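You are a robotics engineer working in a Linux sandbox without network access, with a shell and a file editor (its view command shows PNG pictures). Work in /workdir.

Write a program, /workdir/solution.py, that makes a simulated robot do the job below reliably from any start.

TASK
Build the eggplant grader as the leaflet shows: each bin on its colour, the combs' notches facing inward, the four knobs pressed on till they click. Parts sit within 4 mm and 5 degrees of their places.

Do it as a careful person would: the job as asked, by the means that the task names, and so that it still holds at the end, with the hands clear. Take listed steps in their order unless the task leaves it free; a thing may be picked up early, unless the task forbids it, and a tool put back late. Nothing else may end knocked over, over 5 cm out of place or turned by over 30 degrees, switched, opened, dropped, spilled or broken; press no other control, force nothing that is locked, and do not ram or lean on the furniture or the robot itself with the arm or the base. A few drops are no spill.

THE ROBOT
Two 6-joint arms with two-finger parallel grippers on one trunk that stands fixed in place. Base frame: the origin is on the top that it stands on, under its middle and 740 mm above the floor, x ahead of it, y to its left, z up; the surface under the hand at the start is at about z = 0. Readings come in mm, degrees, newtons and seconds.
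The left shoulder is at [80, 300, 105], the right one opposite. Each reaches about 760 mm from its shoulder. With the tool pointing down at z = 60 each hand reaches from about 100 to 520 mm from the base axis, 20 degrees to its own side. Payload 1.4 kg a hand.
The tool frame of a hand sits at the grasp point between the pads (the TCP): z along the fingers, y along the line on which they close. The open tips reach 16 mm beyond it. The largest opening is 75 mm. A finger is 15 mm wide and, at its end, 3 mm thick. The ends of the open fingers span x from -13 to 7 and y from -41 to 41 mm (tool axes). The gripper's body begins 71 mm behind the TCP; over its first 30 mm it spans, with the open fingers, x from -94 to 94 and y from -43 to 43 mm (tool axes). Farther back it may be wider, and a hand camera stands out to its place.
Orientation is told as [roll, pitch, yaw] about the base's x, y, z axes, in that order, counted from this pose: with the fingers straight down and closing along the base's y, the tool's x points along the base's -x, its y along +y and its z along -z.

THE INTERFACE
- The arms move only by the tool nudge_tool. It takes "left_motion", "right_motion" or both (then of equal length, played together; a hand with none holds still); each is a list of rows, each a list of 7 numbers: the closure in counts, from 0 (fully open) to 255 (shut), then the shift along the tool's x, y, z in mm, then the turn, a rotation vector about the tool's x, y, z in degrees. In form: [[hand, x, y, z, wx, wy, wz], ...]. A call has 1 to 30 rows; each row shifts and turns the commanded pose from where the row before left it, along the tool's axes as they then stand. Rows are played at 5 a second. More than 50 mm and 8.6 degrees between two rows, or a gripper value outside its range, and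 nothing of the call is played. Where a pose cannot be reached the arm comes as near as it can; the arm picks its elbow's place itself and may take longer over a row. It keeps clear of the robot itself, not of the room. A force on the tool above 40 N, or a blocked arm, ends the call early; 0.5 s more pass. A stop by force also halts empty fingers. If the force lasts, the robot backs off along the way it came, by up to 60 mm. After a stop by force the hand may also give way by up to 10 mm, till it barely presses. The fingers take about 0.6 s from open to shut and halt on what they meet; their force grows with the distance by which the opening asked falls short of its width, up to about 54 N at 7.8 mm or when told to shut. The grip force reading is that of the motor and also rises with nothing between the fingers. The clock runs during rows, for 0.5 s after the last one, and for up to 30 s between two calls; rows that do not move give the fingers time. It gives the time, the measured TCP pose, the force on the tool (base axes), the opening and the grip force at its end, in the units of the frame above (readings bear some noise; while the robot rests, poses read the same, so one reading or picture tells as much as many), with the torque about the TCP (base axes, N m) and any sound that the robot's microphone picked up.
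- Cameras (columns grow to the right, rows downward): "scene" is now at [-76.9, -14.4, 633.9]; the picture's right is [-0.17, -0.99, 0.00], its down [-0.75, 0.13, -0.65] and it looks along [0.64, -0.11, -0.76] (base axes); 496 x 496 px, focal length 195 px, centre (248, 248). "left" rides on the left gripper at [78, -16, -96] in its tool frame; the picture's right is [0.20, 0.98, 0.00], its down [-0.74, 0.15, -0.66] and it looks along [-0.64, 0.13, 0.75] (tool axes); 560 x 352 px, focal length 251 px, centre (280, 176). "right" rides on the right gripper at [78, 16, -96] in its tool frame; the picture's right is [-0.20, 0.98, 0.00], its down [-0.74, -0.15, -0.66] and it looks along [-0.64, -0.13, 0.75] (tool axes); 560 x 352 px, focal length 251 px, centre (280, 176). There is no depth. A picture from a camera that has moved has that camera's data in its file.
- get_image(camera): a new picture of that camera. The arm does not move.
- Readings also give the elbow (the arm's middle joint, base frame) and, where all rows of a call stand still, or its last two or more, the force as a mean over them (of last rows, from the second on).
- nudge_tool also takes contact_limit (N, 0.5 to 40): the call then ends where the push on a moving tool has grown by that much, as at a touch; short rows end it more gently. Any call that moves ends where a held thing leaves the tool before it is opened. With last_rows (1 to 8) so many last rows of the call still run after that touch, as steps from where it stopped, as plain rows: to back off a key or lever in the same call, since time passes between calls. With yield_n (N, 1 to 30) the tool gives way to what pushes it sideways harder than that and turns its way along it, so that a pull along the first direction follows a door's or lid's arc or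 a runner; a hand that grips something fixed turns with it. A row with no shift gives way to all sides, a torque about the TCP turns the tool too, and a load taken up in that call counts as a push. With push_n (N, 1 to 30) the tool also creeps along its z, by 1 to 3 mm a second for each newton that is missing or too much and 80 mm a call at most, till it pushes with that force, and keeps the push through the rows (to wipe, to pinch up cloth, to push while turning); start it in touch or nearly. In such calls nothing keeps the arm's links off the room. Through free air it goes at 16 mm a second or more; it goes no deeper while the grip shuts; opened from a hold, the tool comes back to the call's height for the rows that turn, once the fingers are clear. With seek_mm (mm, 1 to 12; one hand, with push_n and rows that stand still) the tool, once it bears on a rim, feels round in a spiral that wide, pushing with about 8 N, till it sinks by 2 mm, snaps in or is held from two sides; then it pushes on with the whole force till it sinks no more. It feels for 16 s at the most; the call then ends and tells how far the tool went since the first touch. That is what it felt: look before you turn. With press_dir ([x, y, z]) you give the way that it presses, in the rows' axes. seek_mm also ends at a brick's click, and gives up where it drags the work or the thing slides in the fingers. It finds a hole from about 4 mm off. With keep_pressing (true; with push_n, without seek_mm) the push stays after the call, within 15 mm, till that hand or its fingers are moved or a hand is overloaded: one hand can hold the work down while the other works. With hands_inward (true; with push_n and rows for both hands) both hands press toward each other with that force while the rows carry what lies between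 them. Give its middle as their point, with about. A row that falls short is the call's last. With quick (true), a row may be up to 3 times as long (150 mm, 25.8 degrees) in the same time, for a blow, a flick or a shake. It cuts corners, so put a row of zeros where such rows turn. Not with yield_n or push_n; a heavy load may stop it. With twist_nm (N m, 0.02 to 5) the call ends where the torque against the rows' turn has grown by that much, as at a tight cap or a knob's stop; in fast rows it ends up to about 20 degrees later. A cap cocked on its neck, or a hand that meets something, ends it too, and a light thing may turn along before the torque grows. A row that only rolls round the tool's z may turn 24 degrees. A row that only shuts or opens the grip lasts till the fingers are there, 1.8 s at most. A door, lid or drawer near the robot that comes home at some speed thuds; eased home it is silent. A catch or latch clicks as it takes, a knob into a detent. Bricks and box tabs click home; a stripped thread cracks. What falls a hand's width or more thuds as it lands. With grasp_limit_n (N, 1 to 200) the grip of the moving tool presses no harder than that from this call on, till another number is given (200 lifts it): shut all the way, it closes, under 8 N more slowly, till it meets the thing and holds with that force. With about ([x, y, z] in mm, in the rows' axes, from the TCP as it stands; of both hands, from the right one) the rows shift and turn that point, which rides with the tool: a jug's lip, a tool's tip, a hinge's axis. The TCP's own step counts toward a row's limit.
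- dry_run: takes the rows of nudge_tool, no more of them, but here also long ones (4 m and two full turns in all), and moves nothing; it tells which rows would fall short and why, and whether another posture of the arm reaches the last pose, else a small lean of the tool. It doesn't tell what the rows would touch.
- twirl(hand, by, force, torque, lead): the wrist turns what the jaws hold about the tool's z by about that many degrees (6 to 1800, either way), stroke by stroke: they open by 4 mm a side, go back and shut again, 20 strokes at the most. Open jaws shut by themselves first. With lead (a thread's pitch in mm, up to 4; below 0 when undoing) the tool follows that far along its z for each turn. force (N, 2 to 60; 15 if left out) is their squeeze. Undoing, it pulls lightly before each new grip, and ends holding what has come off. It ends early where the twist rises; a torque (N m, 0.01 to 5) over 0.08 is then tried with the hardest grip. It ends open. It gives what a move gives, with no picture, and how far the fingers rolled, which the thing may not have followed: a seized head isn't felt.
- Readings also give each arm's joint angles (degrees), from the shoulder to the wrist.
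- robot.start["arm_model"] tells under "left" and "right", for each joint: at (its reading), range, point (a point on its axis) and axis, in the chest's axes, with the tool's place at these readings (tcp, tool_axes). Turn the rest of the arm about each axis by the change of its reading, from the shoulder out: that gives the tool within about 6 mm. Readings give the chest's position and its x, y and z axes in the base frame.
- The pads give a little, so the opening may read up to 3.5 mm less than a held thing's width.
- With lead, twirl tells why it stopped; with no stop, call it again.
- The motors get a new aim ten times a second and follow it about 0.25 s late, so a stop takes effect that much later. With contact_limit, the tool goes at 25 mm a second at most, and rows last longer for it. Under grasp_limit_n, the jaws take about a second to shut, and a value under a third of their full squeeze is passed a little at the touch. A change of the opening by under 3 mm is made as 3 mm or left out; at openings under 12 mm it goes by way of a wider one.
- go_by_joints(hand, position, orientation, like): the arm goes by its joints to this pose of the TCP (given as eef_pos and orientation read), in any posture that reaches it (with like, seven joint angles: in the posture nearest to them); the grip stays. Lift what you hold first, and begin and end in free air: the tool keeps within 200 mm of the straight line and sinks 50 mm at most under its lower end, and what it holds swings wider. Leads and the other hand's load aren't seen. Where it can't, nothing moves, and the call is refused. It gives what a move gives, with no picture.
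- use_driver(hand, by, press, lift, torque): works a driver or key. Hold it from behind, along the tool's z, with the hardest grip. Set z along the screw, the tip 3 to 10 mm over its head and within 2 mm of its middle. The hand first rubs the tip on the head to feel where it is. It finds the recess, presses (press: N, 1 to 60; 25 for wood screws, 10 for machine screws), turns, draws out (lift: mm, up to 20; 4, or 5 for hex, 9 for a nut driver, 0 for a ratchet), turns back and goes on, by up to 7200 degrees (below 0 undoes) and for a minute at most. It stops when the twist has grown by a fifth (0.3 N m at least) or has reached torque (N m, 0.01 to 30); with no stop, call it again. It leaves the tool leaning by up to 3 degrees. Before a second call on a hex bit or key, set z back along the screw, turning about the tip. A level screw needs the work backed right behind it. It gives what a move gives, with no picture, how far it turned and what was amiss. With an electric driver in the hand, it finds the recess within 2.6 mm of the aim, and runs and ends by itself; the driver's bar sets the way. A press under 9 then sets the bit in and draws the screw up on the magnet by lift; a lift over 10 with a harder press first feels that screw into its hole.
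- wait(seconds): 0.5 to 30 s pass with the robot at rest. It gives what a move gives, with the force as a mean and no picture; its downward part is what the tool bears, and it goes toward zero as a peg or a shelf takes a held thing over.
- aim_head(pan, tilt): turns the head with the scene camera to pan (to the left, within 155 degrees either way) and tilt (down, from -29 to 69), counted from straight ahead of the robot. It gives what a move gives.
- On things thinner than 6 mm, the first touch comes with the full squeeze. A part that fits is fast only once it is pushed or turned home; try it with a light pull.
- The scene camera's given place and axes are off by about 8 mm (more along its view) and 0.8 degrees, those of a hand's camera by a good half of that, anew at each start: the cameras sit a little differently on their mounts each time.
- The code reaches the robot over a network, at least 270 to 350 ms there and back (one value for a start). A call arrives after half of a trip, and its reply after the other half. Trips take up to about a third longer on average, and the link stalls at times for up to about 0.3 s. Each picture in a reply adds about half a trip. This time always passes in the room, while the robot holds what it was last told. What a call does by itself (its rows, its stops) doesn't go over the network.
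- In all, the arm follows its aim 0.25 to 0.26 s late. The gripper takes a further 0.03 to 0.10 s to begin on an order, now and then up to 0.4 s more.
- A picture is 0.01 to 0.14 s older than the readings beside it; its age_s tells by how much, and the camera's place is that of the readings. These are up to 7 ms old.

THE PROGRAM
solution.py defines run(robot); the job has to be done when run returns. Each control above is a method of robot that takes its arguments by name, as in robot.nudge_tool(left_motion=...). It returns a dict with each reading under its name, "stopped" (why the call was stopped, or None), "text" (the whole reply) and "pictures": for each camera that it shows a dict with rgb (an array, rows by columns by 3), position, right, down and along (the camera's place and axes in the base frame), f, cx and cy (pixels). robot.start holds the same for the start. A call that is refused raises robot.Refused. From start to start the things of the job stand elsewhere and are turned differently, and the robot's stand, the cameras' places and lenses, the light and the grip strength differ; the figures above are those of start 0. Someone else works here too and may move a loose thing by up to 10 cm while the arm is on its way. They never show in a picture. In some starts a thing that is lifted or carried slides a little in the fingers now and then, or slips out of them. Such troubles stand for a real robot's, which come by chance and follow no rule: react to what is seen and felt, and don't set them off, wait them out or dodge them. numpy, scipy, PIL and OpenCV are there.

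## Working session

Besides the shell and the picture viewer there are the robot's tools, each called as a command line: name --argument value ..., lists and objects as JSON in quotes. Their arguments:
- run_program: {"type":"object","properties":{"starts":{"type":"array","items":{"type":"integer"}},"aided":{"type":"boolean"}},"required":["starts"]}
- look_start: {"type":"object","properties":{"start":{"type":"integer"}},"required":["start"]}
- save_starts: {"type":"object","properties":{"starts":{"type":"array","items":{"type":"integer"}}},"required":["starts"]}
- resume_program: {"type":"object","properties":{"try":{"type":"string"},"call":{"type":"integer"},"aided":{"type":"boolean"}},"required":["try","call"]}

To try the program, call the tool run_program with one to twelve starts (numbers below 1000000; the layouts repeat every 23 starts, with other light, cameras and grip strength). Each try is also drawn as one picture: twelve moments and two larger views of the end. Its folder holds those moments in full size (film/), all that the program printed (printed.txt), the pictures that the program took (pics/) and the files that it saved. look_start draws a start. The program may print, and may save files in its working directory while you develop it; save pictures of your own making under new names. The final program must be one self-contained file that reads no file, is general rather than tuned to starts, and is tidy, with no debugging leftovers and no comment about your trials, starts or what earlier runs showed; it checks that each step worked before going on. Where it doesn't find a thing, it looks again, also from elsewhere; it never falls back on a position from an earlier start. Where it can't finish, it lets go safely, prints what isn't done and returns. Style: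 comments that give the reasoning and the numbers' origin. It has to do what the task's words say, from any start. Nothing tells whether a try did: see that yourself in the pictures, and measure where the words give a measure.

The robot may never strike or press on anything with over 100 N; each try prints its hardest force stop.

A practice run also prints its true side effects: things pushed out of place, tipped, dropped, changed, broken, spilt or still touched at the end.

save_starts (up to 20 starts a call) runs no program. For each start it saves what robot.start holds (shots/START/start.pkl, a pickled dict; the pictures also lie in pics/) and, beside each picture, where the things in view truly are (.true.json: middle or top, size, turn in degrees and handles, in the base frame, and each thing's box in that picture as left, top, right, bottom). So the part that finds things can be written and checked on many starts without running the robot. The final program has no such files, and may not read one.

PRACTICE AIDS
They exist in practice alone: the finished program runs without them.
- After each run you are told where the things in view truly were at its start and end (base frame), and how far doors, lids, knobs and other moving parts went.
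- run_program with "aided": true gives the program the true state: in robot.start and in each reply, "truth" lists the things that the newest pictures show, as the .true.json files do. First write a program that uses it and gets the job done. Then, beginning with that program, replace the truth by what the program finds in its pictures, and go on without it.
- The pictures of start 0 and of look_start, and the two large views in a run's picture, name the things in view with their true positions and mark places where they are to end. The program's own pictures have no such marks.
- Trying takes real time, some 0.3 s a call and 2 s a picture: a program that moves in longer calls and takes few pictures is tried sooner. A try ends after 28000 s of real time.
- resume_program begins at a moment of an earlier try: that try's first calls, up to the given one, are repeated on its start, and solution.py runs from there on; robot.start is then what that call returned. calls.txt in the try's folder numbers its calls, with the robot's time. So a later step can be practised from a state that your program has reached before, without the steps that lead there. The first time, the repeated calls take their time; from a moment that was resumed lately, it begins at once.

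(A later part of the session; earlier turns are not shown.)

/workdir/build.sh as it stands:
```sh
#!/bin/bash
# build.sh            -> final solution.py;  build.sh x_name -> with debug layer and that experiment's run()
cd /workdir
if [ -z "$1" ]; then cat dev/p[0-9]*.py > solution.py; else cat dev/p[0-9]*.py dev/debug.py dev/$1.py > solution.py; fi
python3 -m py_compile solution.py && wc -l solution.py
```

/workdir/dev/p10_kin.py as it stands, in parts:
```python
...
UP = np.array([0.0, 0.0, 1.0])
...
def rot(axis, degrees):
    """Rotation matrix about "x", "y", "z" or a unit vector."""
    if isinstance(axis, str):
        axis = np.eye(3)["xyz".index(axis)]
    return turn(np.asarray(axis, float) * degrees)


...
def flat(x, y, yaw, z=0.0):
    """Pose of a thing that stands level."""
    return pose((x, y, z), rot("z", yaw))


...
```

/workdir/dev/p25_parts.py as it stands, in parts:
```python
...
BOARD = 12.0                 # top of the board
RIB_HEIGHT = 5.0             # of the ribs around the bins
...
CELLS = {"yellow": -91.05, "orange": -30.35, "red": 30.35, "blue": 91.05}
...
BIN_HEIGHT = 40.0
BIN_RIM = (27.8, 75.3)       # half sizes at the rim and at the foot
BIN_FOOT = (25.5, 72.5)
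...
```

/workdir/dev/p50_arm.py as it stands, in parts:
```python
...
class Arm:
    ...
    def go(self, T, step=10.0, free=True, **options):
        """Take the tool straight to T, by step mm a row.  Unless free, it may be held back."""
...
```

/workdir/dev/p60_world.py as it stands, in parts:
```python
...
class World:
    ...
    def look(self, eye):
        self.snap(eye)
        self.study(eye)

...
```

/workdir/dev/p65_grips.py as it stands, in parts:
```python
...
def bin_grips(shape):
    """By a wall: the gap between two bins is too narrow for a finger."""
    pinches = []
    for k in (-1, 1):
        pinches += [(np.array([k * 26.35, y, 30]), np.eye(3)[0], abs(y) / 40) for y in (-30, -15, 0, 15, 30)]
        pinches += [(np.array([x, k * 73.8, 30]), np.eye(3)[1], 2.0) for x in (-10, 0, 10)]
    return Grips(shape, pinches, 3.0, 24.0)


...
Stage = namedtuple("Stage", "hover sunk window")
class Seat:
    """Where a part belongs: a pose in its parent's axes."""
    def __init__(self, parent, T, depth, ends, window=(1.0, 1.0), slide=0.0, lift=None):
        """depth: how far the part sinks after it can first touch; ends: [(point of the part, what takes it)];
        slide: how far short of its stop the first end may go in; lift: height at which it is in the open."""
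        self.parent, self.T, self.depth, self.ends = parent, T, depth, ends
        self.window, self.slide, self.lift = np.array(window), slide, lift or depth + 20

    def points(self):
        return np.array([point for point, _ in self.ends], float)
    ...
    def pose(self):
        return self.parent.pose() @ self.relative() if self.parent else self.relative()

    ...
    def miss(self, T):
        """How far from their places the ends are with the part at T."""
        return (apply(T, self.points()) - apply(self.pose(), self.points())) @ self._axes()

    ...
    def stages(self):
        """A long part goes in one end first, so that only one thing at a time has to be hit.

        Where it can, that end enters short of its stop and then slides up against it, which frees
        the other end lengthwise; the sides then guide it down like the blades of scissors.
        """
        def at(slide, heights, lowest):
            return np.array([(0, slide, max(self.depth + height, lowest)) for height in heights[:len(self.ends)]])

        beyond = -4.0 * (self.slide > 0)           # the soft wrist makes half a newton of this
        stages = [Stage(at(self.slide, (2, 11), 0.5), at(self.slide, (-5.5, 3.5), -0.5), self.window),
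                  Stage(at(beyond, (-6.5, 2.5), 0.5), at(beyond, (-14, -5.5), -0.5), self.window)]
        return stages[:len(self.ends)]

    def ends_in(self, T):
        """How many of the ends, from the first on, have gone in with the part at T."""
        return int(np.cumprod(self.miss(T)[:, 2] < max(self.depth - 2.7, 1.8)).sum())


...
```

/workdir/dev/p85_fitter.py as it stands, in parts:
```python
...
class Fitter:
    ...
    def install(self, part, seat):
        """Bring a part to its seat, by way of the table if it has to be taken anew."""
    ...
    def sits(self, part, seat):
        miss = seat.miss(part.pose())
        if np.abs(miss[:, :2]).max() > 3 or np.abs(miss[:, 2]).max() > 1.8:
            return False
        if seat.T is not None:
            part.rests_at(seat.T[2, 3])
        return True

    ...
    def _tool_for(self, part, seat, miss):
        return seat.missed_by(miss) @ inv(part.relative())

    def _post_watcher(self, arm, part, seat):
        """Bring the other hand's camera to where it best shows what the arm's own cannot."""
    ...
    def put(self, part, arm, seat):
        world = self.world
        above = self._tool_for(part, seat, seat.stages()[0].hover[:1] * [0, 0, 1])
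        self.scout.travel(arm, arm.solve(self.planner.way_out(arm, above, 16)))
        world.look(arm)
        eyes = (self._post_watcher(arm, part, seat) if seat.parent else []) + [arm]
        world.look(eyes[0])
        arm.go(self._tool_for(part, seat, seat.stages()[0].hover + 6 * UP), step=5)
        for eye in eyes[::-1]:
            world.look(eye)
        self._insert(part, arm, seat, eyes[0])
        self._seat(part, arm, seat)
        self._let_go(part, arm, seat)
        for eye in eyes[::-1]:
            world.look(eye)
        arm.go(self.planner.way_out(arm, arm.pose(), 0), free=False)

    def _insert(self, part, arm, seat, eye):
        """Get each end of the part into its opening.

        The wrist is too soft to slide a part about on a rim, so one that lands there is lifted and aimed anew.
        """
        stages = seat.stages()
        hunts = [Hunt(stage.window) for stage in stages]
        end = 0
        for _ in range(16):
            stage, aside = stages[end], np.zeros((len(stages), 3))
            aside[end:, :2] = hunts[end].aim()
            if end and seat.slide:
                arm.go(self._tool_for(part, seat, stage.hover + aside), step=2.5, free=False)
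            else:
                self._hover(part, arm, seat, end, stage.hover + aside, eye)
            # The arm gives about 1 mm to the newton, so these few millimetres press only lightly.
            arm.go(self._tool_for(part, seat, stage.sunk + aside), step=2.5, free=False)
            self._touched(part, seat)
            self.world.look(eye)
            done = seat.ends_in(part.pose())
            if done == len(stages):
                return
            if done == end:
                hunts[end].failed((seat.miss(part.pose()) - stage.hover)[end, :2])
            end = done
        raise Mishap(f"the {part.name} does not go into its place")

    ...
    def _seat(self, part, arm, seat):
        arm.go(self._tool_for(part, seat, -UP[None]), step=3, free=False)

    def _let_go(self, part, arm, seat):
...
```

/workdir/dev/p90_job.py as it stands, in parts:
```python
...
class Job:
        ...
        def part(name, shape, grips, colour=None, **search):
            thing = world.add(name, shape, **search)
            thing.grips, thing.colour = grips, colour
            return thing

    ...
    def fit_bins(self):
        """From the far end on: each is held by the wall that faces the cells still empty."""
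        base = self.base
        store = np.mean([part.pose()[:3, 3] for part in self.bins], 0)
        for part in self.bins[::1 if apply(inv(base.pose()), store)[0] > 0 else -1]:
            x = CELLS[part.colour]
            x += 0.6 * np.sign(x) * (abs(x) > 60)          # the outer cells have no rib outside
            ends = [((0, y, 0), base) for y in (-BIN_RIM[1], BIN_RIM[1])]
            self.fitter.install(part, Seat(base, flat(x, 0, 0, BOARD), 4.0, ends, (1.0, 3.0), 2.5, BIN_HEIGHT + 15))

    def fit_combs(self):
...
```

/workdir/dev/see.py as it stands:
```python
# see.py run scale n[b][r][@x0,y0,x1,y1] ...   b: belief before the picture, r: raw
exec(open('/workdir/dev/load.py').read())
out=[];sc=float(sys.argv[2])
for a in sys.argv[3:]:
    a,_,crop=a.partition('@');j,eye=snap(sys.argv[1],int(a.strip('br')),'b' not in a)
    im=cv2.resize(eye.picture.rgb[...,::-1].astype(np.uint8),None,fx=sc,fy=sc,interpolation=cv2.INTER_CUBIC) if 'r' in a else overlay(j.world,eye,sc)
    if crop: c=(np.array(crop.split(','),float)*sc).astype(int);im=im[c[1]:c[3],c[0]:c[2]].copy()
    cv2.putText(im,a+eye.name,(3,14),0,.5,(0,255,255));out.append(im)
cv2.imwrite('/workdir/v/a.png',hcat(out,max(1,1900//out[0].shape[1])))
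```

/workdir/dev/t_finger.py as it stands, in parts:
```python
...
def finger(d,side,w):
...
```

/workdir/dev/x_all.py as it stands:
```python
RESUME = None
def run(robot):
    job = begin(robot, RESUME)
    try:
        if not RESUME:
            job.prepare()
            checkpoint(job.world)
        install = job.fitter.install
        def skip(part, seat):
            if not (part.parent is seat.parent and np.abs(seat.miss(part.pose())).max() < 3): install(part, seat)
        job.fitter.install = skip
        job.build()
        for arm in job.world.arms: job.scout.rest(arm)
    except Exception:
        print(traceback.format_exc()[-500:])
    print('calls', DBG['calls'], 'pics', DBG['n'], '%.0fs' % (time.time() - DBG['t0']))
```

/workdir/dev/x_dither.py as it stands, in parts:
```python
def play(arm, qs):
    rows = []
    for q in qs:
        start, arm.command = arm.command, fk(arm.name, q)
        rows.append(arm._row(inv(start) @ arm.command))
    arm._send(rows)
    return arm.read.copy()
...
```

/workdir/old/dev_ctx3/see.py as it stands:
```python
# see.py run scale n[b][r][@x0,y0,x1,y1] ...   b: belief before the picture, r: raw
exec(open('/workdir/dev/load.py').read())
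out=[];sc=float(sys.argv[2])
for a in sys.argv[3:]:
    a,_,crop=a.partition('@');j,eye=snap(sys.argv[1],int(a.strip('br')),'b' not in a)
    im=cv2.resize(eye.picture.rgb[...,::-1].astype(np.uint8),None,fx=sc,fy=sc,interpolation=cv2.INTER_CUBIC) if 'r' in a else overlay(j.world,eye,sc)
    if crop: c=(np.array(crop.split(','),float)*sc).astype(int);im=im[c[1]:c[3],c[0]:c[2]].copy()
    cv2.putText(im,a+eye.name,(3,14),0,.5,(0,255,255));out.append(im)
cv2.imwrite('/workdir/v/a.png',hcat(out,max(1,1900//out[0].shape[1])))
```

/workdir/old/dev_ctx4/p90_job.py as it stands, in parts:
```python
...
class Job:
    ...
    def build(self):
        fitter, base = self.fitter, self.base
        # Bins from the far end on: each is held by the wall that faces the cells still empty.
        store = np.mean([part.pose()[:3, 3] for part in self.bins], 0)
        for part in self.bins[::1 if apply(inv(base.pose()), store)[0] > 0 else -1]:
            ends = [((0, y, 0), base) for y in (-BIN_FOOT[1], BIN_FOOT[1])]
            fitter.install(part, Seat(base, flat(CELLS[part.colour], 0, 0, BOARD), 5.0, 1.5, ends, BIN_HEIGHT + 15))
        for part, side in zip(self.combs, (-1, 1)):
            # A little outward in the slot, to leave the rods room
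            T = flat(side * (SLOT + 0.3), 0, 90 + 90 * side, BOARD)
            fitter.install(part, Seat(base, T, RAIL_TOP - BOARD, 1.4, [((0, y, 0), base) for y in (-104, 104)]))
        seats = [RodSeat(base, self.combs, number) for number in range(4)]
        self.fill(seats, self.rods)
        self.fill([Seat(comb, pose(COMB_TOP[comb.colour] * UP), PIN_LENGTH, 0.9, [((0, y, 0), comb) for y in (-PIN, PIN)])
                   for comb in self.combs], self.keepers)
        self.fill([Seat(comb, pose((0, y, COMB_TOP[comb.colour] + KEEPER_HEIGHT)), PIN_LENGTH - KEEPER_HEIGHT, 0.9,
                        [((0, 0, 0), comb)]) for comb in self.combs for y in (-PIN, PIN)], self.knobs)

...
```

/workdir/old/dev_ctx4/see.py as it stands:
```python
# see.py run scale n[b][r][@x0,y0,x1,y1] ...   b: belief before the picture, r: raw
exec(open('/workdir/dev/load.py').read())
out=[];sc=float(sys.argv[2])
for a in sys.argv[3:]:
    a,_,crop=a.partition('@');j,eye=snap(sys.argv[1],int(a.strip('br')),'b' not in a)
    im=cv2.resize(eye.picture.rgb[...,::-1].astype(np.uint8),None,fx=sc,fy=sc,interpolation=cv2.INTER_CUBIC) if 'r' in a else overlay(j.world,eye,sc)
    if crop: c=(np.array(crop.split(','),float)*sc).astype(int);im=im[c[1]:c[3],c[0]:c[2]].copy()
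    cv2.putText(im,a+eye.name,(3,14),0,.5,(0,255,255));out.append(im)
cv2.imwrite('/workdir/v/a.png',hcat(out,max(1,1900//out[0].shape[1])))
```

```bash
cd /workdir; python3 - <<'EOF'
p='dev/p65_grips.py'
s=open(p).read()
s=s.replace('''    """By a wall: the gap between two bins is too narrow for a finger."""''','''    """By a wall, which slopes by 2 degrees: the gap between two bins is too narrow for a finger."""''')
s=s.replace("(np.array([k * 26.35, y, 30]), np.eye(3)[0], abs(y) / 40)","(np.array([k * 26.35, y, 30]), rot(\"y\", 2 * k)[:, 0], abs(y) / 40)")
s=s.replace("(np.array([x, k * 73.8, 30]), np.eye(3)[1], 2.0)","(np.array([x, k * 73.8, 30]), rot(\"x\", -2.4 * k)[:, 1], 2.0)")
s=s.replace('''        beyond = -4.0 * (self.slide > 0)           # the soft wrist makes half a newton of this
''','''        if self.roomy:
            return [Stage(at(0, (2, 2), 0.5), at(0, (-5, -5), 0.5), self.window)]
        beyond = -4.0 * (self.slide > 0)           # the soft wrist makes half a newton of this
''')
s=s.replace('''        self.window, self.slide, self.lift = np.array(window), slide, lift or depth + 20
''','''        self.window, self.slide, self.lift = np.array(window), slide, lift or depth + 20
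        self.roomy = min(window) > 2 and not slide
''')
s=s.replace("max(self.depth - 2.7, 1.8)","max(self.depth - 2.7, 2.3)")
open(p,'w').write(s)

p='dev/p85_fitter.py'
s=open(p).read()
s=s.replace("(self._post_watcher(arm, part, seat) if seat.parent else []) + [arm]\n        world.look(eyes[0])","([] if seat.roomy else self._post_watcher(arm, part, seat)) + [arm]\n        for eye in eyes[:-1]:\n            world.look(eye)")
s=s.replace("np.zeros((len(stages), 3))","np.zeros((len(seat.ends), 3))")
s=s.replace('''            if done == len(stages):
                return
            if done == end:
''','''            if done == len(seat.ends):
                return
            done = min(done, len(stages) - 1)
            if done == end:
''')
s=s.replace('''        arm.go(self._tool_for(part, seat, -UP[None]), step=3, free=False)
''','''        """Lower the part all the way, and keep it in the middle of its play."""
        for _ in range(3):
            arm.go(self._tool_for(part, seat, np.zeros((1, 3))), step=3, free=False)
            if np.abs(seat.miss(part.pose())).max() < 1.5:
                break
            arm.go(self._tool_for(part, seat, 2.5 * UP[None]), step=3)
''')
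open(p,'w').write(s)

p='dev/p90_job.py'
s=open(p).read()
s=s.replace('''            x = CELLS[part.colour]
            x += 0.6 * np.sign(x) * (abs(x) > 60)          # the outer cells have no rib outside
            ends = [((0, y, 0), base) for y in (-BIN_RIM[1], BIN_RIM[1])]
            self.fitter.install(part, Seat(base, flat(x, 0, 0, BOARD), 4.0, ends, (1.0, 3.0), 2.5, BIN_HEIGHT + 15))
''','''            ends = [((0, y, 0), base) for y in (-BIN_FOOT[1], BIN_FOOT[1])]
            seat = Seat(base, flat(CELLS[part.colour], 0, 0, BOARD), RIB_HEIGHT, ends, (2.5, 2.5), lift=BIN_HEIGHT + 15)
            self.fitter.install(part, seat)
''')
open(p,'w').write(s)
EOF
sed -i "s/^RESUME = .*/RESUME = ('014_start0', 62)/" dev/x_all.py; ./build.sh x_all
```

```text
2521 solution.py
```

resume_program --try "014_start0" --call 62 --aided true

```text
start 0: the program ran to its end; ended at 580 s after 239 calls; force stops 0; side effects: none; picture: runs/017_start0/film.png
truly, at the start (base frame, mm): grader base middle [340.0, -113.0, 16.0], turned -90.0 degrees; size bin middle [221.0, -436.0, 20.0], turned 83.0 degrees; size bin middle [313.0, -337.0, 20.0], turned -99.0 degrees; size bin middle [372.0, -554.0, 20.0], turned -86.0 degrees; size bin middle [535.0, -525.0, 20.0], turned 28.0 degrees; tall comb middle [294.0, 179.0, 72.0], turned -82.0 degrees; keeper bar middle [291.0, 252.0, 7.0], turned -93.0 degrees; short comb middle [302.0, 125.0, 60.0], turned -82.0 degrees; keeper bar middle [228.0, 321.0, 7.0], turned 79.0 degrees; grading rod middle [522.0, 238.0, 18.0], turned 176.0 degrees; grading rod middle [553.0, 236.0, 18.0], turned 176.0 degrees; grading rod middle [584.0, 234.0, 18.0], turned 176.0 degrees; grading rod middle [615.0,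 232.0, 18.0], turned 176.0 degrees; push knob middle [490.0, -319.0, 9.0], turned 126.0 degrees; push knob middle [240.0, -563.0, 9.0], turned 131.0 degrees; push knob middle [489.0, -131.0, 9.0], turned 65.0 degrees
truly, at the end (base frame, mm): grader base middle [340.0, -113.0, 16.0], turned -90.0 degrees; size bin middle [342.0, -22.0, 32.0], turned 91.0 degrees; size bin middle [342.0, -83.0, 32.0], turned -90.0 degrees; size bin middle [372.0, -554.0, 20.0], turned -86.0 degrees; size bin middle [535.0, -525.0, 20.0], turned 28.0 degrees; tall comb middle [294.0, 179.0, 72.0], turned -82.0 degrees; keeper bar middle [291.0, 252.0, 7.0], turned -93.0 degrees; short comb middle [302.0, 125.0, 60.0], turned -82.0 degrees; keeper bar middle [228.0, 321.0, 7.0], turned 79.0 degrees; grading rod middle [522.0, 238.0, 18.0], turned 176.0 degrees; grading rod middle [553.0, 236.0, 18.0], turned 176.0 degrees; grading rod middle [584.0, 234.0, 18.0], turned 176.0 degrees; grading rod middle [615.0, 232.0, 18.0], turned 176.0 degrees; push knob middle [490.0, -319.0, 9.0], turned 126.0 degrees; push knob middle [240.0, -563.0, 9.0], turned 131.0 degrees; push knob middle [489.0, -131.0, 9.0], turned 65.0 degrees
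not (part.parent is seat.parent and np.abs(seat.miss(part.pose())).max() < 3): install(part, seat)
                                                                                      ~~~~~~~^^^^^^^^^^^^
  File "solution.py", line 2446, in g
    r = f(self, *a, **k)
  File "solution.py", line 2446, in g
    r = f(self, *a, **k)
  File "solution.py", line 2152, in install
    raise Mishap(f"the {part.name} does not stay in its place")
<run_path>.Mishap: the orange bin does not stay in its place

calls 301 pics 77 377s
```

```bash
cd /workdir; grep -E "INSTALL|move|SITS|MISHAP|ENDS|CALL|held" runs/017_start0/log.txt | cut -c1-150
```

```text
[62 p0 75s] INSTALL yellow bin [ 219.2 -441.4   -0. ] -> [335.1 -24.7  12. ]
[62 p0 75s]  move right cost 0.0 direct lean 8 grasp [-26.4   0.   30. ] lean 8
[70 p2 83s]   held width 2.2 [ 0.3 -0.3 -1.3  0.   0.  -0.2]
[81 p7 101s]    ENDS IN 2 [ 0.3 -0.4  1.4  0.3 -0.4  1.8]
[86 p8 105s]  SITS yellow bin True [-0.1  1.9  0.3 -1.2  1.9  0.2]
[86 p8 105s] INSTALL orange bin [ 310.3 -341.     0.1] -> [335.5 -86.   11.8]
[86 p8 106s]  move right cost 0.0 direct lean 8 grasp [-26.4   0.   30. ] lean 8
[94 p10 112s]   held width 2.2 [-1.4 -0.1 -0.5 -0.2 -0.2 -0.3]
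[104 p15 128s]    ENDS IN 2 [ 0.5 -2.   1.5  0.2 -2.   0.9]
[111 p16 137s]  SITS orange bin False [-0.2 -0.1  2.4 -0.1 -0.1  0.2]
[111 p16 137s]  move right cost 0.0 direct lean 7 grasp [26.4  0.  30. ] lean 8
[121 p18 145s]   held width 2.2 [ 0.6 -1.   0.6  0.3  0.3 -0. ]
[131 p23 159s]    ENDS IN 2 [ 0.1  0.3  1.3 -0.1  0.3  1.1]
[140 p24 169s]  SITS orange bin False [-0.2 -0.2  2.4 -0.3 -0.2  1.1]
[140 p24 169s]  move right cost 0.0 direct lean 7 grasp [26.4  0.  30. ] lean 8
[149 p26 176s]   held width 2.2 [-1.6  0.5 -0.4  0.  -0.3 -0. ]
[161 p31 194s]    ENDS IN 0 [ 0.1 -0.4  2.4  0.7 -0.4  2. ]
[165 p33 199s]    ENDS IN 2 [ 0.   0.2  1.7 -0.1  0.2  1.9]
[172 p34 207s]  SITS orange bin False [-0.6 -0.3  2.8 -0.4 -0.3  0.4]
[172 p34 208s]  move right cost 0.0 direct lean 7 grasp [26.4  0.  30. ] lean 8
[180 p36 216s]   held width 2.2 [ 0.2 -0.2  0.8 -0.  -0.1 -0.1]
[191 p41 234s]    ENDS IN 2 [ 0.1 -0.8  1.6  0.7 -0.8  1.1]
[196 p42 240s]  SITS orange bin False [ 0.2 -0.9  1.9  0.1 -0.9  1.3]
[196 p42 240s]  move right cost 0.0 direct lean 7 grasp [26.4  0.  30. ] lean 8
[204 p44 248s]   held width 2.2 [-0.3 -1.  -0.1  0.1  0.1  0.2]
[215 p49 266s]    ENDS IN 2 [-0.9 -0.2  0.   0.4 -0.2  1.5]
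[220 p50 272s]  SITS orange bin False [ 1.1 -0.5  1.8 -0.1 -0.5  1.6]
[220 p50 272s]  move right cost 0.0 direct lean 8 grasp [26.4  0.  30. ] lean 8
[229 p52 281s]   held width 2.2 [ 0.6  0.  -0.1  0.3  0.1 -0.1]
[239 p57 297s]    ENDS IN 2 [0.4 0.  2.  0.3 0.  1.6]
[244 p58 304s]  SITS orange bin False [-0.1  0.4  1.9  0.2  0.4  1. ]
[244 p58 304s]  move right cost 0.0 direct lean 7 grasp [26.4  0.  30. ] lean 8
[252 p60 313s]   held width 2.2 [-0.4  0.  -1.4  0.1 -0.2  0.3]
[262 p65 329s]    ENDS IN 0 [ 0.1  0.4  3.4 -0.8  0.3  1.3]
[271 p68 339s]    ENDS IN 2 [-0.6 -0.3  1.5 -1.  -0.3  1.7]
[276 p69 345s]  SITS orange bin False [-0.8 -0.2  3.4 -0.7 -0.2 -0. ]
[276 p69 345s]  move right cost 0.0 direct lean 6 grasp [26.4  0.  30. ] lean 8
[284 p71 353s]   held width 2.2 [ 0.1  0.5  0.5 -0.1  0.  -0. ]
[294 p76 369s]    ENDS IN 2 [-0.5  0.5  1.6 -0.4  0.5  0.7]
[301 p77 377s]  SITS orange bin False [-0.4  0.1  3.4 -0.2  0.1  0.8]
[301 p77 377s] MISHAP the orange bin does not stay in its place
```

```bash
cd /workdir; grep -E "TRUE" runs/017_start0/log.txt | cut -c1-150 | head -24; python3 dev/see.py 17 3 16@60,0,560,280; cp v/a.png v/b.png;  python3 dev/see.py 17 3 15@60,0,560,280; python3 -c "
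import cv2,numpy as np
a=cv2.imread('v/b.png');b=cv2.imread('v/a.png')
cv2.imwrite('v/c.png',np.r_[a,b])"
```

```text
[72 p3 86s]          TRUE [ 324. -119.   49.] z[29.0, 69.0] tilt 1 | est-true [-0.3 -3.8  0.9] z 29.6 70.2
[74 p4 92s]          TRUE [-89.   0.  76.] z[55.0, 97.0] tilt 1 | est-true [-1.1 -1.2  0.2] z 55.9 96.6
[76 p5 95s]          TRUE [-90.   0.  43.] z[23.0, 64.0] tilt 1 | est-true [-0.3 -1.2  1.3] z 23.9 64.6
[79 p6 98s]          TRUE [-90.   0.  38.] z[18.0, 58.0] tilt 0 | est-true [-0.5 -0.8  0.9] z 18.9 58.9
[81 p7 101s]          TRUE [-90.   1.  33.] z[12.0, 53.0] tilt 0 | est-true [-0.7 -1.5  0.6] z 13.3 53.8
[85 p8 105s]          TRUE [-91.   2.  32.] z[12.0, 52.0] tilt 0 | est-true [-0.6 -1.8  1.4] z 13.2 53.6
[89 p9 109s]          TRUE [-91.   2.  32.] z[12.0, 52.0] tilt 0 | est-true [-0.8 -0.   0.3] z 12.2 52.3
[91 p10 110s]          TRUE [-91.   2.  32.] z[12.0, 52.0] tilt 0 | est-true [-0.8 -0.   0.3] z 12.2 52.3
[96 p11 115s]          TRUE [225. -26.  49.] z[29.0, 70.0] tilt 1 | est-true [-0.9 -2.7  0.8] z 29.7 69.9
[98 p12 119s]          TRUE [-28.   1.  97.] z[76.0, 117.0] tilt 1 | est-true [-0.3 -0.7  0.7] z 77.2 118.2
[100 p13 123s]          TRUE [-30.   0.  44.] z[23.0, 64.0] tilt 1 | est-true [-0.7 -0.6  0.9] z 24.6 65.1
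[102 p14 125s]          TRUE [-30.   0.  37.] z[17.0, 58.0] tilt 1 | est-true [-0.5 -0.8  1.2] z 18.1 58.3
[104 p15 128s]          TRUE [-30.  -1.  32.] z[12.0, 52.0] tilt 0 | est-true [ 0.1 -0.9  1.2] z 12.9 53.5
[110 p16 136s]          TRUE [-30.   1.  32.] z[12.0, 52.0] tilt 0 | est-true [-0.6 -0.8  1.3] z 12.0 54.6
[114 p17 139s]          TRUE [-30.   1.  32.] z[12.0, 52.0] tilt 0 | est-true [-0.5 -1.3  1.5] z 12.4 54.6
[116 p18 141s]          TRUE [-30.   1.  32.] z[12.0, 52.0] tilt 0 | est-true [-0.5 -1.6  1.5] z 12.7 54.4
[123 p19 148s]          TRUE [-30.   0.  92.] z[71.0, 112.0] tilt 1 | est-true [-0.3 -1.8  0.9] z 72.5 113.3
[125 p20 151s]          TRUE [-29.   1.  93.] z[72.0, 113.0] tilt 1 | est-true [-0.1 -2.3  0.7] z 73.2 114.1
[127 p21 154s]          TRUE [-29.   0.  45.] z[24.0, 65.0] tilt 1 | est-true [-0.1 -2.1  0.8] z 25.3 66.3
[129 p22 157s]          TRUE [-30.   1.  38.] z[17.0, 58.0] tilt 1 | est-true [ 0.1 -1.9  0.8] z 18.5 59.0
[131 p23 159s]          TRUE [-30.   2.  32.] z[12.0, 52.0] tilt 0 | est-true [-0.4 -1.7  1.2] z 13.1 53.4
[139 p24 168s]          TRUE [-30.   2.  32.] z[12.0, 52.0] tilt 0 | est-true [-0.4 -2.   1.7] z 12.9 54.6
[143 p25 171s]          TRUE [-30.   2.  32.] z[12.0, 52.0] tilt 0 | est-true [-0.4 -2.5  1.8] z 13.1 54.5
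[145 p26 173s]          TRUE [-30.   2.  32.] z[12.0, 52.0] tilt 0 | est-true [-0.4 -2.2  1.7] z 12.8 54.5
```

View /workdir/v/c.png

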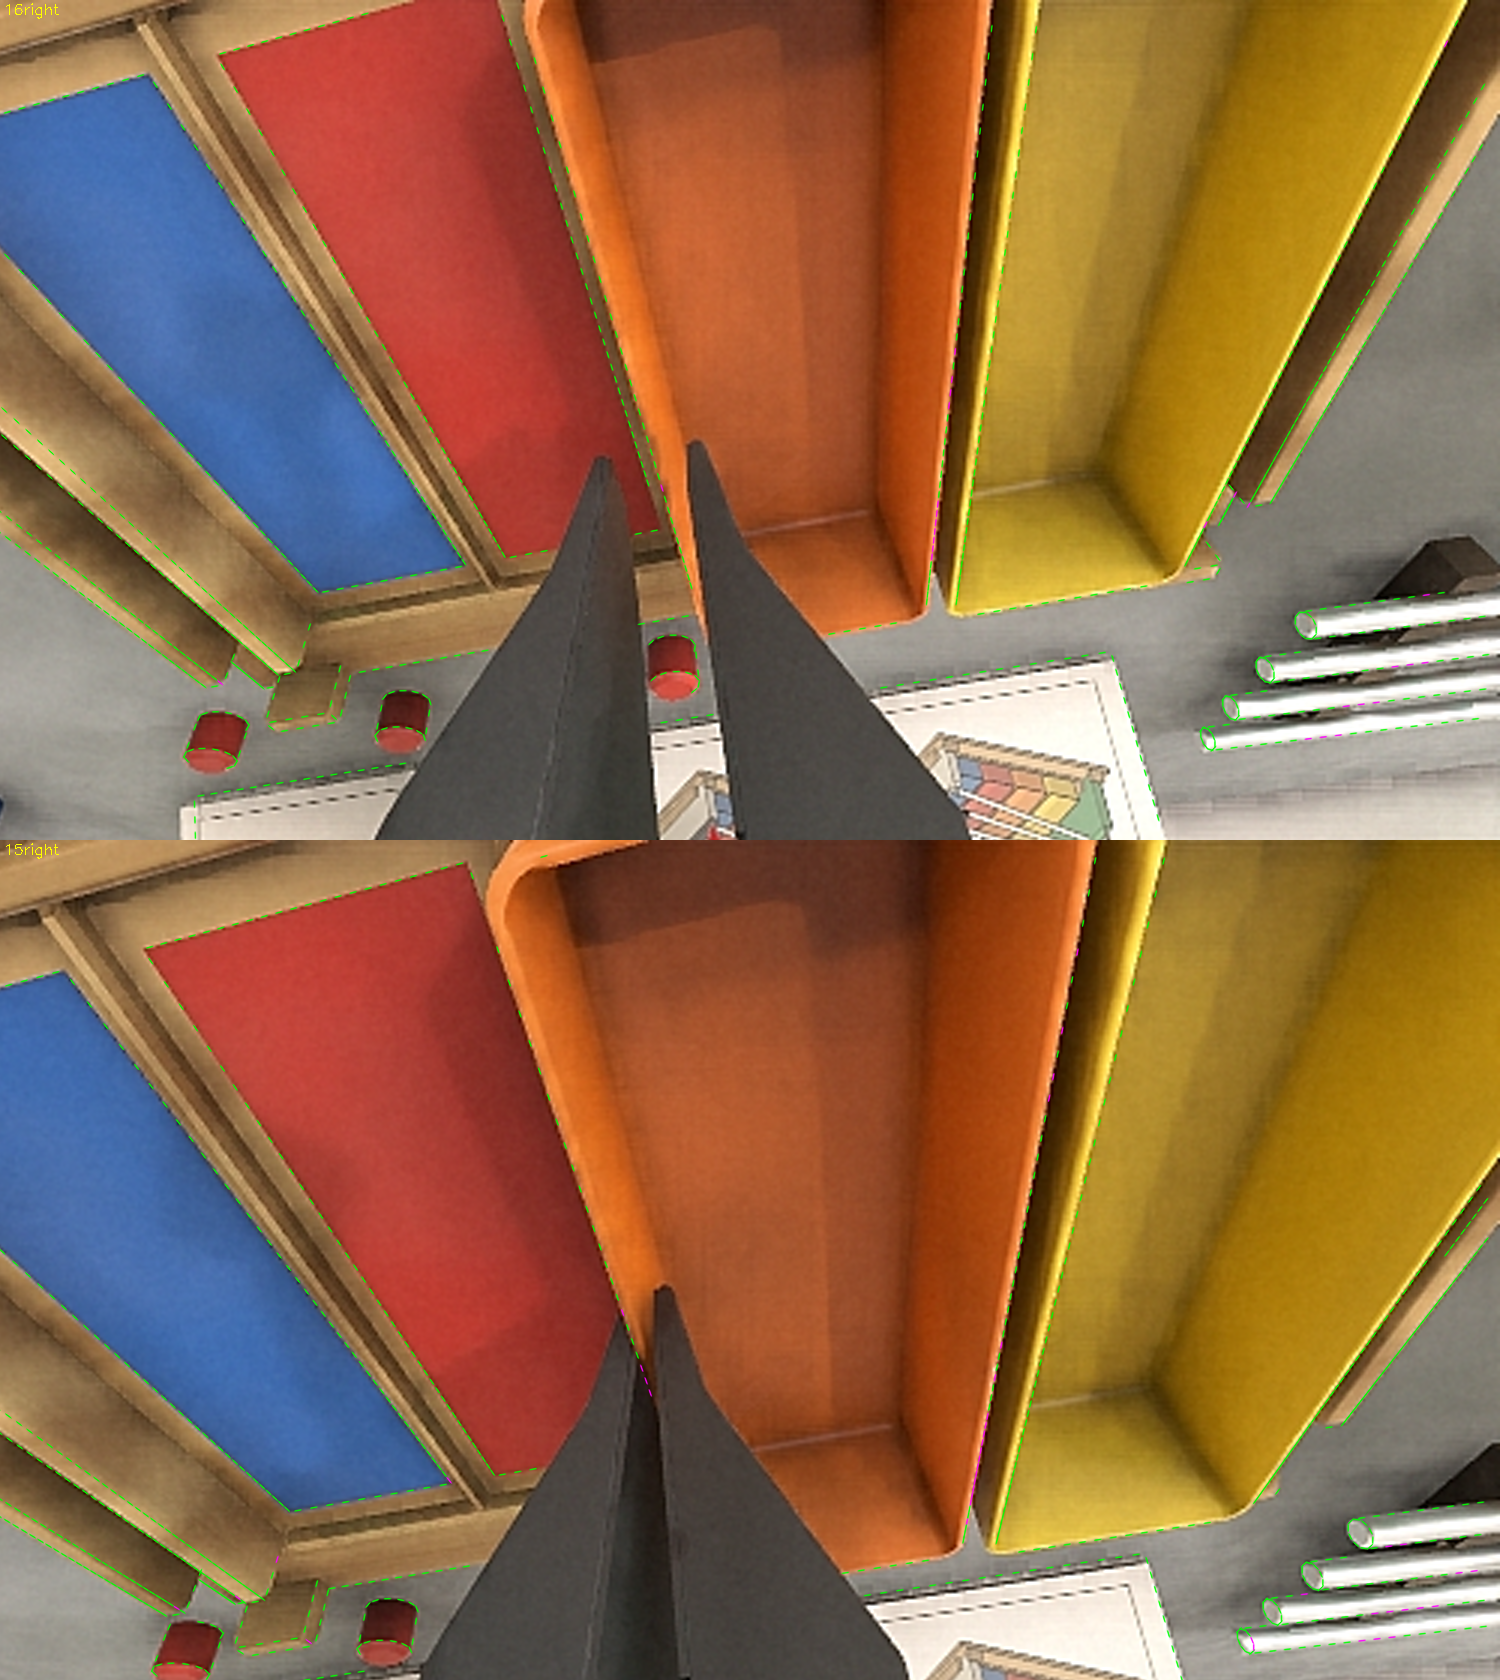

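```bash
cd /workdir; python3 - <<'EOF'
p='dev/p85_fitter.py'
s=open(p).read()
s=s.replace("np.abs(miss[:, :2]).max() > 3 or np.abs(miss[:, 2]).max() > 1.8","np.abs(miss[:, :2]).max() > 3 or np.abs(miss[:, 2]).max() > 3.5")
open(p,'w').write(s)
p='dev/p65_grips.py'
s=open(p).read()
s=s.replace("max(self.depth - 2.7, 2.3)","max(self.depth - 2.7, 3.0)")
open(p,'w').write(s)
p='dev/p25_parts.py'
s=open(p).read()
s=s.replace("BIN_RIM = (27.8, 75.3)","BIN_RIM = (28.1, 75.4)")
open(p,'w').write(s)
EOF
ls runs/017_start0/*.pkl; sed -i "s/^RESUME = .*/RESUME = ('017_start0', 86)/" dev/x_all.py; ./build.sh x_all
```

```text
runs/017_start0/after_086.pkl
runs/017_start0/start.pkl
2521 solution.py
```

resume_program --try "017_start0" --call 86 --aided true

```text
start 0: the program ran to its end; ended at 1191 s after 495 calls; force stops 0; side effects: gr rod0 is still touched; picture: runs/018_start0/film.png
truly, at the start (base frame, mm): grader base middle [340.0, -113.0, 16.0], turned -90.0 degrees; size bin middle [221.0, -436.0, 20.0], turned 83.0 degrees; size bin middle [313.0, -337.0, 20.0], turned -99.0 degrees; size bin middle [372.0, -554.0, 20.0], turned -86.0 degrees; size bin middle [535.0, -525.0, 20.0], turned 28.0 degrees; tall comb middle [294.0, 179.0, 72.0], turned -82.0 degrees; keeper bar middle [291.0, 252.0, 7.0], turned -93.0 degrees; short comb middle [302.0, 125.0, 60.0], turned -82.0 degrees; keeper bar middle [228.0, 321.0, 7.0], turned 79.0 degrees; grading rod middle [522.0, 238.0, 18.0], turned 176.0 degrees; grading rod middle [553.0, 236.0, 18.0], turned 176.0 degrees; grading rod middle [584.0, 234.0, 18.0], turned 176.0 degrees; grading rod middle [615.0, 232.0, 18.0], turned 176.0 degrees; push knob middle [490.0, -319.0, 9.0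], turned 126.0 degrees; push knob middle [240.0, -563.0, 9.0], turned 131.0 degrees; push knob middle [489.0, -131.0, 9.0], turned 65.0 degrees
truly, at the end (base frame, mm): grader base middle [337.0, -110.0, 16.0], turned -91.0 degrees; size bin middle [341.0, -19.0, 32.0], turned 89.0 degrees; size bin middle [338.0, -80.0, 32.0], turned -91.0 degrees; size bin middle [338.0, -143.0, 32.0], turned 89.0 degrees; size bin middle [336.0, -201.0, 32.0], turned 89.0 degrees; tall comb middle [341.0, 32.0, 77.0], turned -91.0 degrees; keeper bar middle [291.0, 252.0, 7.0], turned -93.0 degrees; short comb middle [334.0, -249.0, 64.0], turned -91.0 degrees; keeper bar middle [228.0, 321.0, 7.0], turned 79.0 degrees; grading rod middle [297.0, -22.0, 129.0], turned -172.0 degrees; grading rod middle [553.0, 236.0, 18.0], turned 176.0 degrees; grading rod middle [584.0, 234.0, 18.0], turned 176.0 degrees; grading rod middle [615.0, 232.0, 18.0], turned 176.0 degrees; push knob middle [490.0, -319.0, 9.0], turned 126.0 degrees; push knob middle [489.0, -131.0, 9.0], turned 65.0 degrees; push knob middle [497.0, -242.0, 9.0], turned -43.0 degrees
    r = f(self, *a, **k)
  File "solution.py", line 2446, in g
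    r = f(self, *a, **k)
  File "solution.py", line 2149, in install
    self.put(part, move.arm, move.seat)
    ~~~~~~~~^^^^^^^^^^^^^^^^^^^^^^^^^^^
  File "solution.py", line 2233, in put
    self._insert(part, arm, seat, eyes[0])
    ~~~~~~~~~~~~^^^^^^^^^^^^^^^^^^^^^^^^^^
  File "solution.py", line 2266, in _insert
    raise Mishap(f"the {part.name} does not go into its place")
<run_path>.Mishap: the rod does not go into its place

calls 581 pics 106 1101s
```

```bash
cd /workdir; grep -E "INSTALL|move|SITS|MISHAP|ENDS|CALL|held" runs/018_start0/log.txt | cut -c1-150
```

```text
[86 p0 33s] INSTALL orange bin [ 310.3 -341.     0.1] -> [335.5 -86.   11.8]
[86 p0 33s]  move right cost 0.0 direct lean 8 grasp [-26.4   0.   30. ] lean 8
[94 p2 43s]   held width 2.2 [-0.1 -0.3 -0.2 -0.2  0.   0. ]
[104 p7 61s]    ENDS IN 2 [ 0.1 -0.7  1.2  0.3 -0.7  0.1]
[109 p8 68s]  SITS orange bin True [ 0.1 -0.7  0.2  0.3 -0.7  0.1]
[109 p8 68s] INSTALL red bin [ 371.8 -558.3    0. ] -> [ 336.6 -146.8   11.8]
[109 p8 68s]  move right cost 2.3 direct lean 23 grasp [  0.  -73.8  30. ] lean 23
[119 p10 79s]   held width 2.2 [-1.1 -0.7 -0.4 -0.1  0.   0.1]
[135 p17 111s]    ENDS IN 2 [0.  1.5 1.3 0.2 1.5 1.5]
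[140 p18 117s]  SITS red bin True [2.1 1.3 0.1 1.5 1.3 0.1]
[140 p18 117s] INSTALL blue bin [ 535.2 -529.6    0. ] -> [ 337.5 -207.6   11.8]
[140 p18 117s]  move right cost 2.1 direct lean 15 grasp [ 0.  73.8 30. ] lean 15
[148 p20 126s]   held width 2.2 [-0.1  0.5 -0.2 -0.2 -0.3 -0. ]
[163 p27 151s]    ENDS IN 2 [1.3 1.3 1.3 1.5 1.3 2. ]
[168 p28 156s]  SITS blue bin True [-0.4  1.7  0.  -0.4  1.7  0.1]
[168 p28 156s] INSTALL green comb [287.8 176.6   8.1] -> [334.5  22.1  11.8]
[168 p28 156s]  move left cost 0.2 direct lean 15 grasp [ 0.   0.  84.2] lean 15
[180 p30 170s]   held width 15.8 [-0.2  0.2  0.5  0.1 -0.  -0.1]
[199 p38 209s]    ENDS IN 1 [-0.3  2.6 16.7 -0.6  2.4 25.7]
[202 p39 215s]    ENDS IN 1 [ 0.  -0.2  7.6 -1.3 -0.5 18.6]
[205 p40 222s]    ENDS IN 1 [ 0.1 -0.2  6.4 -0.2 -0.5 17.6]
[208 p41 229s]    ENDS IN 1 [ 0.1 -0.2  6.4 -1.1 -0.5 17.6]
[211 p42 235s]    ENDS IN 1 [ 0.  -0.3  6.7 -0.3 -0.6 17.7]
[214 p43 243s]    ENDS IN 2 [ 0.  -0.2  5.  -0.3 -0.5 15.7]
[222 p45 257s]  SITS green comb True [-1.4  0.6 -0.4 -1.3  0.6 -0.1]
[222 p45 257s] INSTALL white comb [296.1 124.4   8.2] -> [ 338.4 -255.3   11.9]
[222 p45 257s]  move right cost 0.6 direct lean 30 grasp [ 0.  10.  59.6] lean 30
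[232 p47 270s]   held width 15.6 [-0.7  0.8 -1.3 -0.3 -0.3 -0.2]
[250 p54 313s]    ENDS IN 1 [ 0.2  3.  16.3  0.3  2.8 25.8]
[253 p55 322s]    ENDS IN 1 [ 1.1  0.5  6.9  1.1  0.2 17.7]
[256 p56 329s]    ENDS IN 2 [ 1.2  0.5  6.2  1.2  0.2 16.6]
[264 p58 345s]  SITS white comb True [ 0.5  1.3 -0.4  0.6  1.3  1.1]
[264 p58 347s] INSTALL rod [516.4 206.   18.2] -> [ 275.4 -116.    97.4]
[264 p58 347s]  move left cost 0.5 direct lean 18 grasp [0. 0. 0.] lean 22
[272 p60 360s]  move left cost 0.5 direct lean 18 grasp [0. 0. 0.] lean 22
[274 p61 364s]  move left cost 0.5 direct lean 15 grasp [0. 0. 0.] lean 22
[282 p63 373s]   held width 8.8 [-0.2 -0.4  1.3 -0.1 -0.1 -0.1]
[307 p75 428s]    ENDS IN 0 [ 0.2 12.2 18.3 -4.5 12.2 18. ]
[313 p77 444s]    ENDS IN 0 [-0.1  7.8 17.6 -5.6  6.6  6.5]
[319 p79 459s]    ENDS IN 0 [ 0.4  5.2 17.4 -5.3  4.3  8.6]
[337 p84 509s]    ENDS IN 0 [ -1.3   3.   13.3 -11.2   1.3  -1.3]
[356 p87 556s]    ENDS IN 0 [ -1.    2.3  15.8 -11.3   2.1  16. ]
[369 p89 594s]    ENDS IN 0 [-0.6 10.7 16.2  3.3 11.7 38.8]
[395 p92 672s]    ENDS IN 0 [ 4.4  9.8 14.6  7.4 10.7 32.7]
[419 p98 738s]    ENDS IN 1 [-0.1  8.1  4.1  6.6  8.6 12.6]
[422 p99 748s]    ENDS IN 1 [-1.3  0.9  5.7 -3.3  1.4 12.9]
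[425 p100 756s]    ENDS IN 0 [-1.1  7.1 10.  -8.9  6.6  4.8]
[451 p101 793s]    ENDS IN 0 [ -2.9  17.5  13.3 -10.7  18.   24.2]
[477 p102 841s]    ENDS IN 0 [-3.7 18.9 12.3 -5.  19.9 38.8]
[503 p103 887s]    ENDS IN 0 [-1.1 24.8 18.9 -5.  25.4 29.1]
[529 p104 960s]    ENDS IN 0 [ -8.2  25.4  21.3 -10.8  26.   57.8]
[555 p105 1027s]    ENDS IN 0 [-8.7 28.2 21.6 -9.7 28.7 60.1]
[581 p106 1101s]    ENDS IN 0 [ -9.2  28.8  22.2 -11.1  29.2  61.1]
[581 p106 1101s] MISHAP the rod does not go into its place
```

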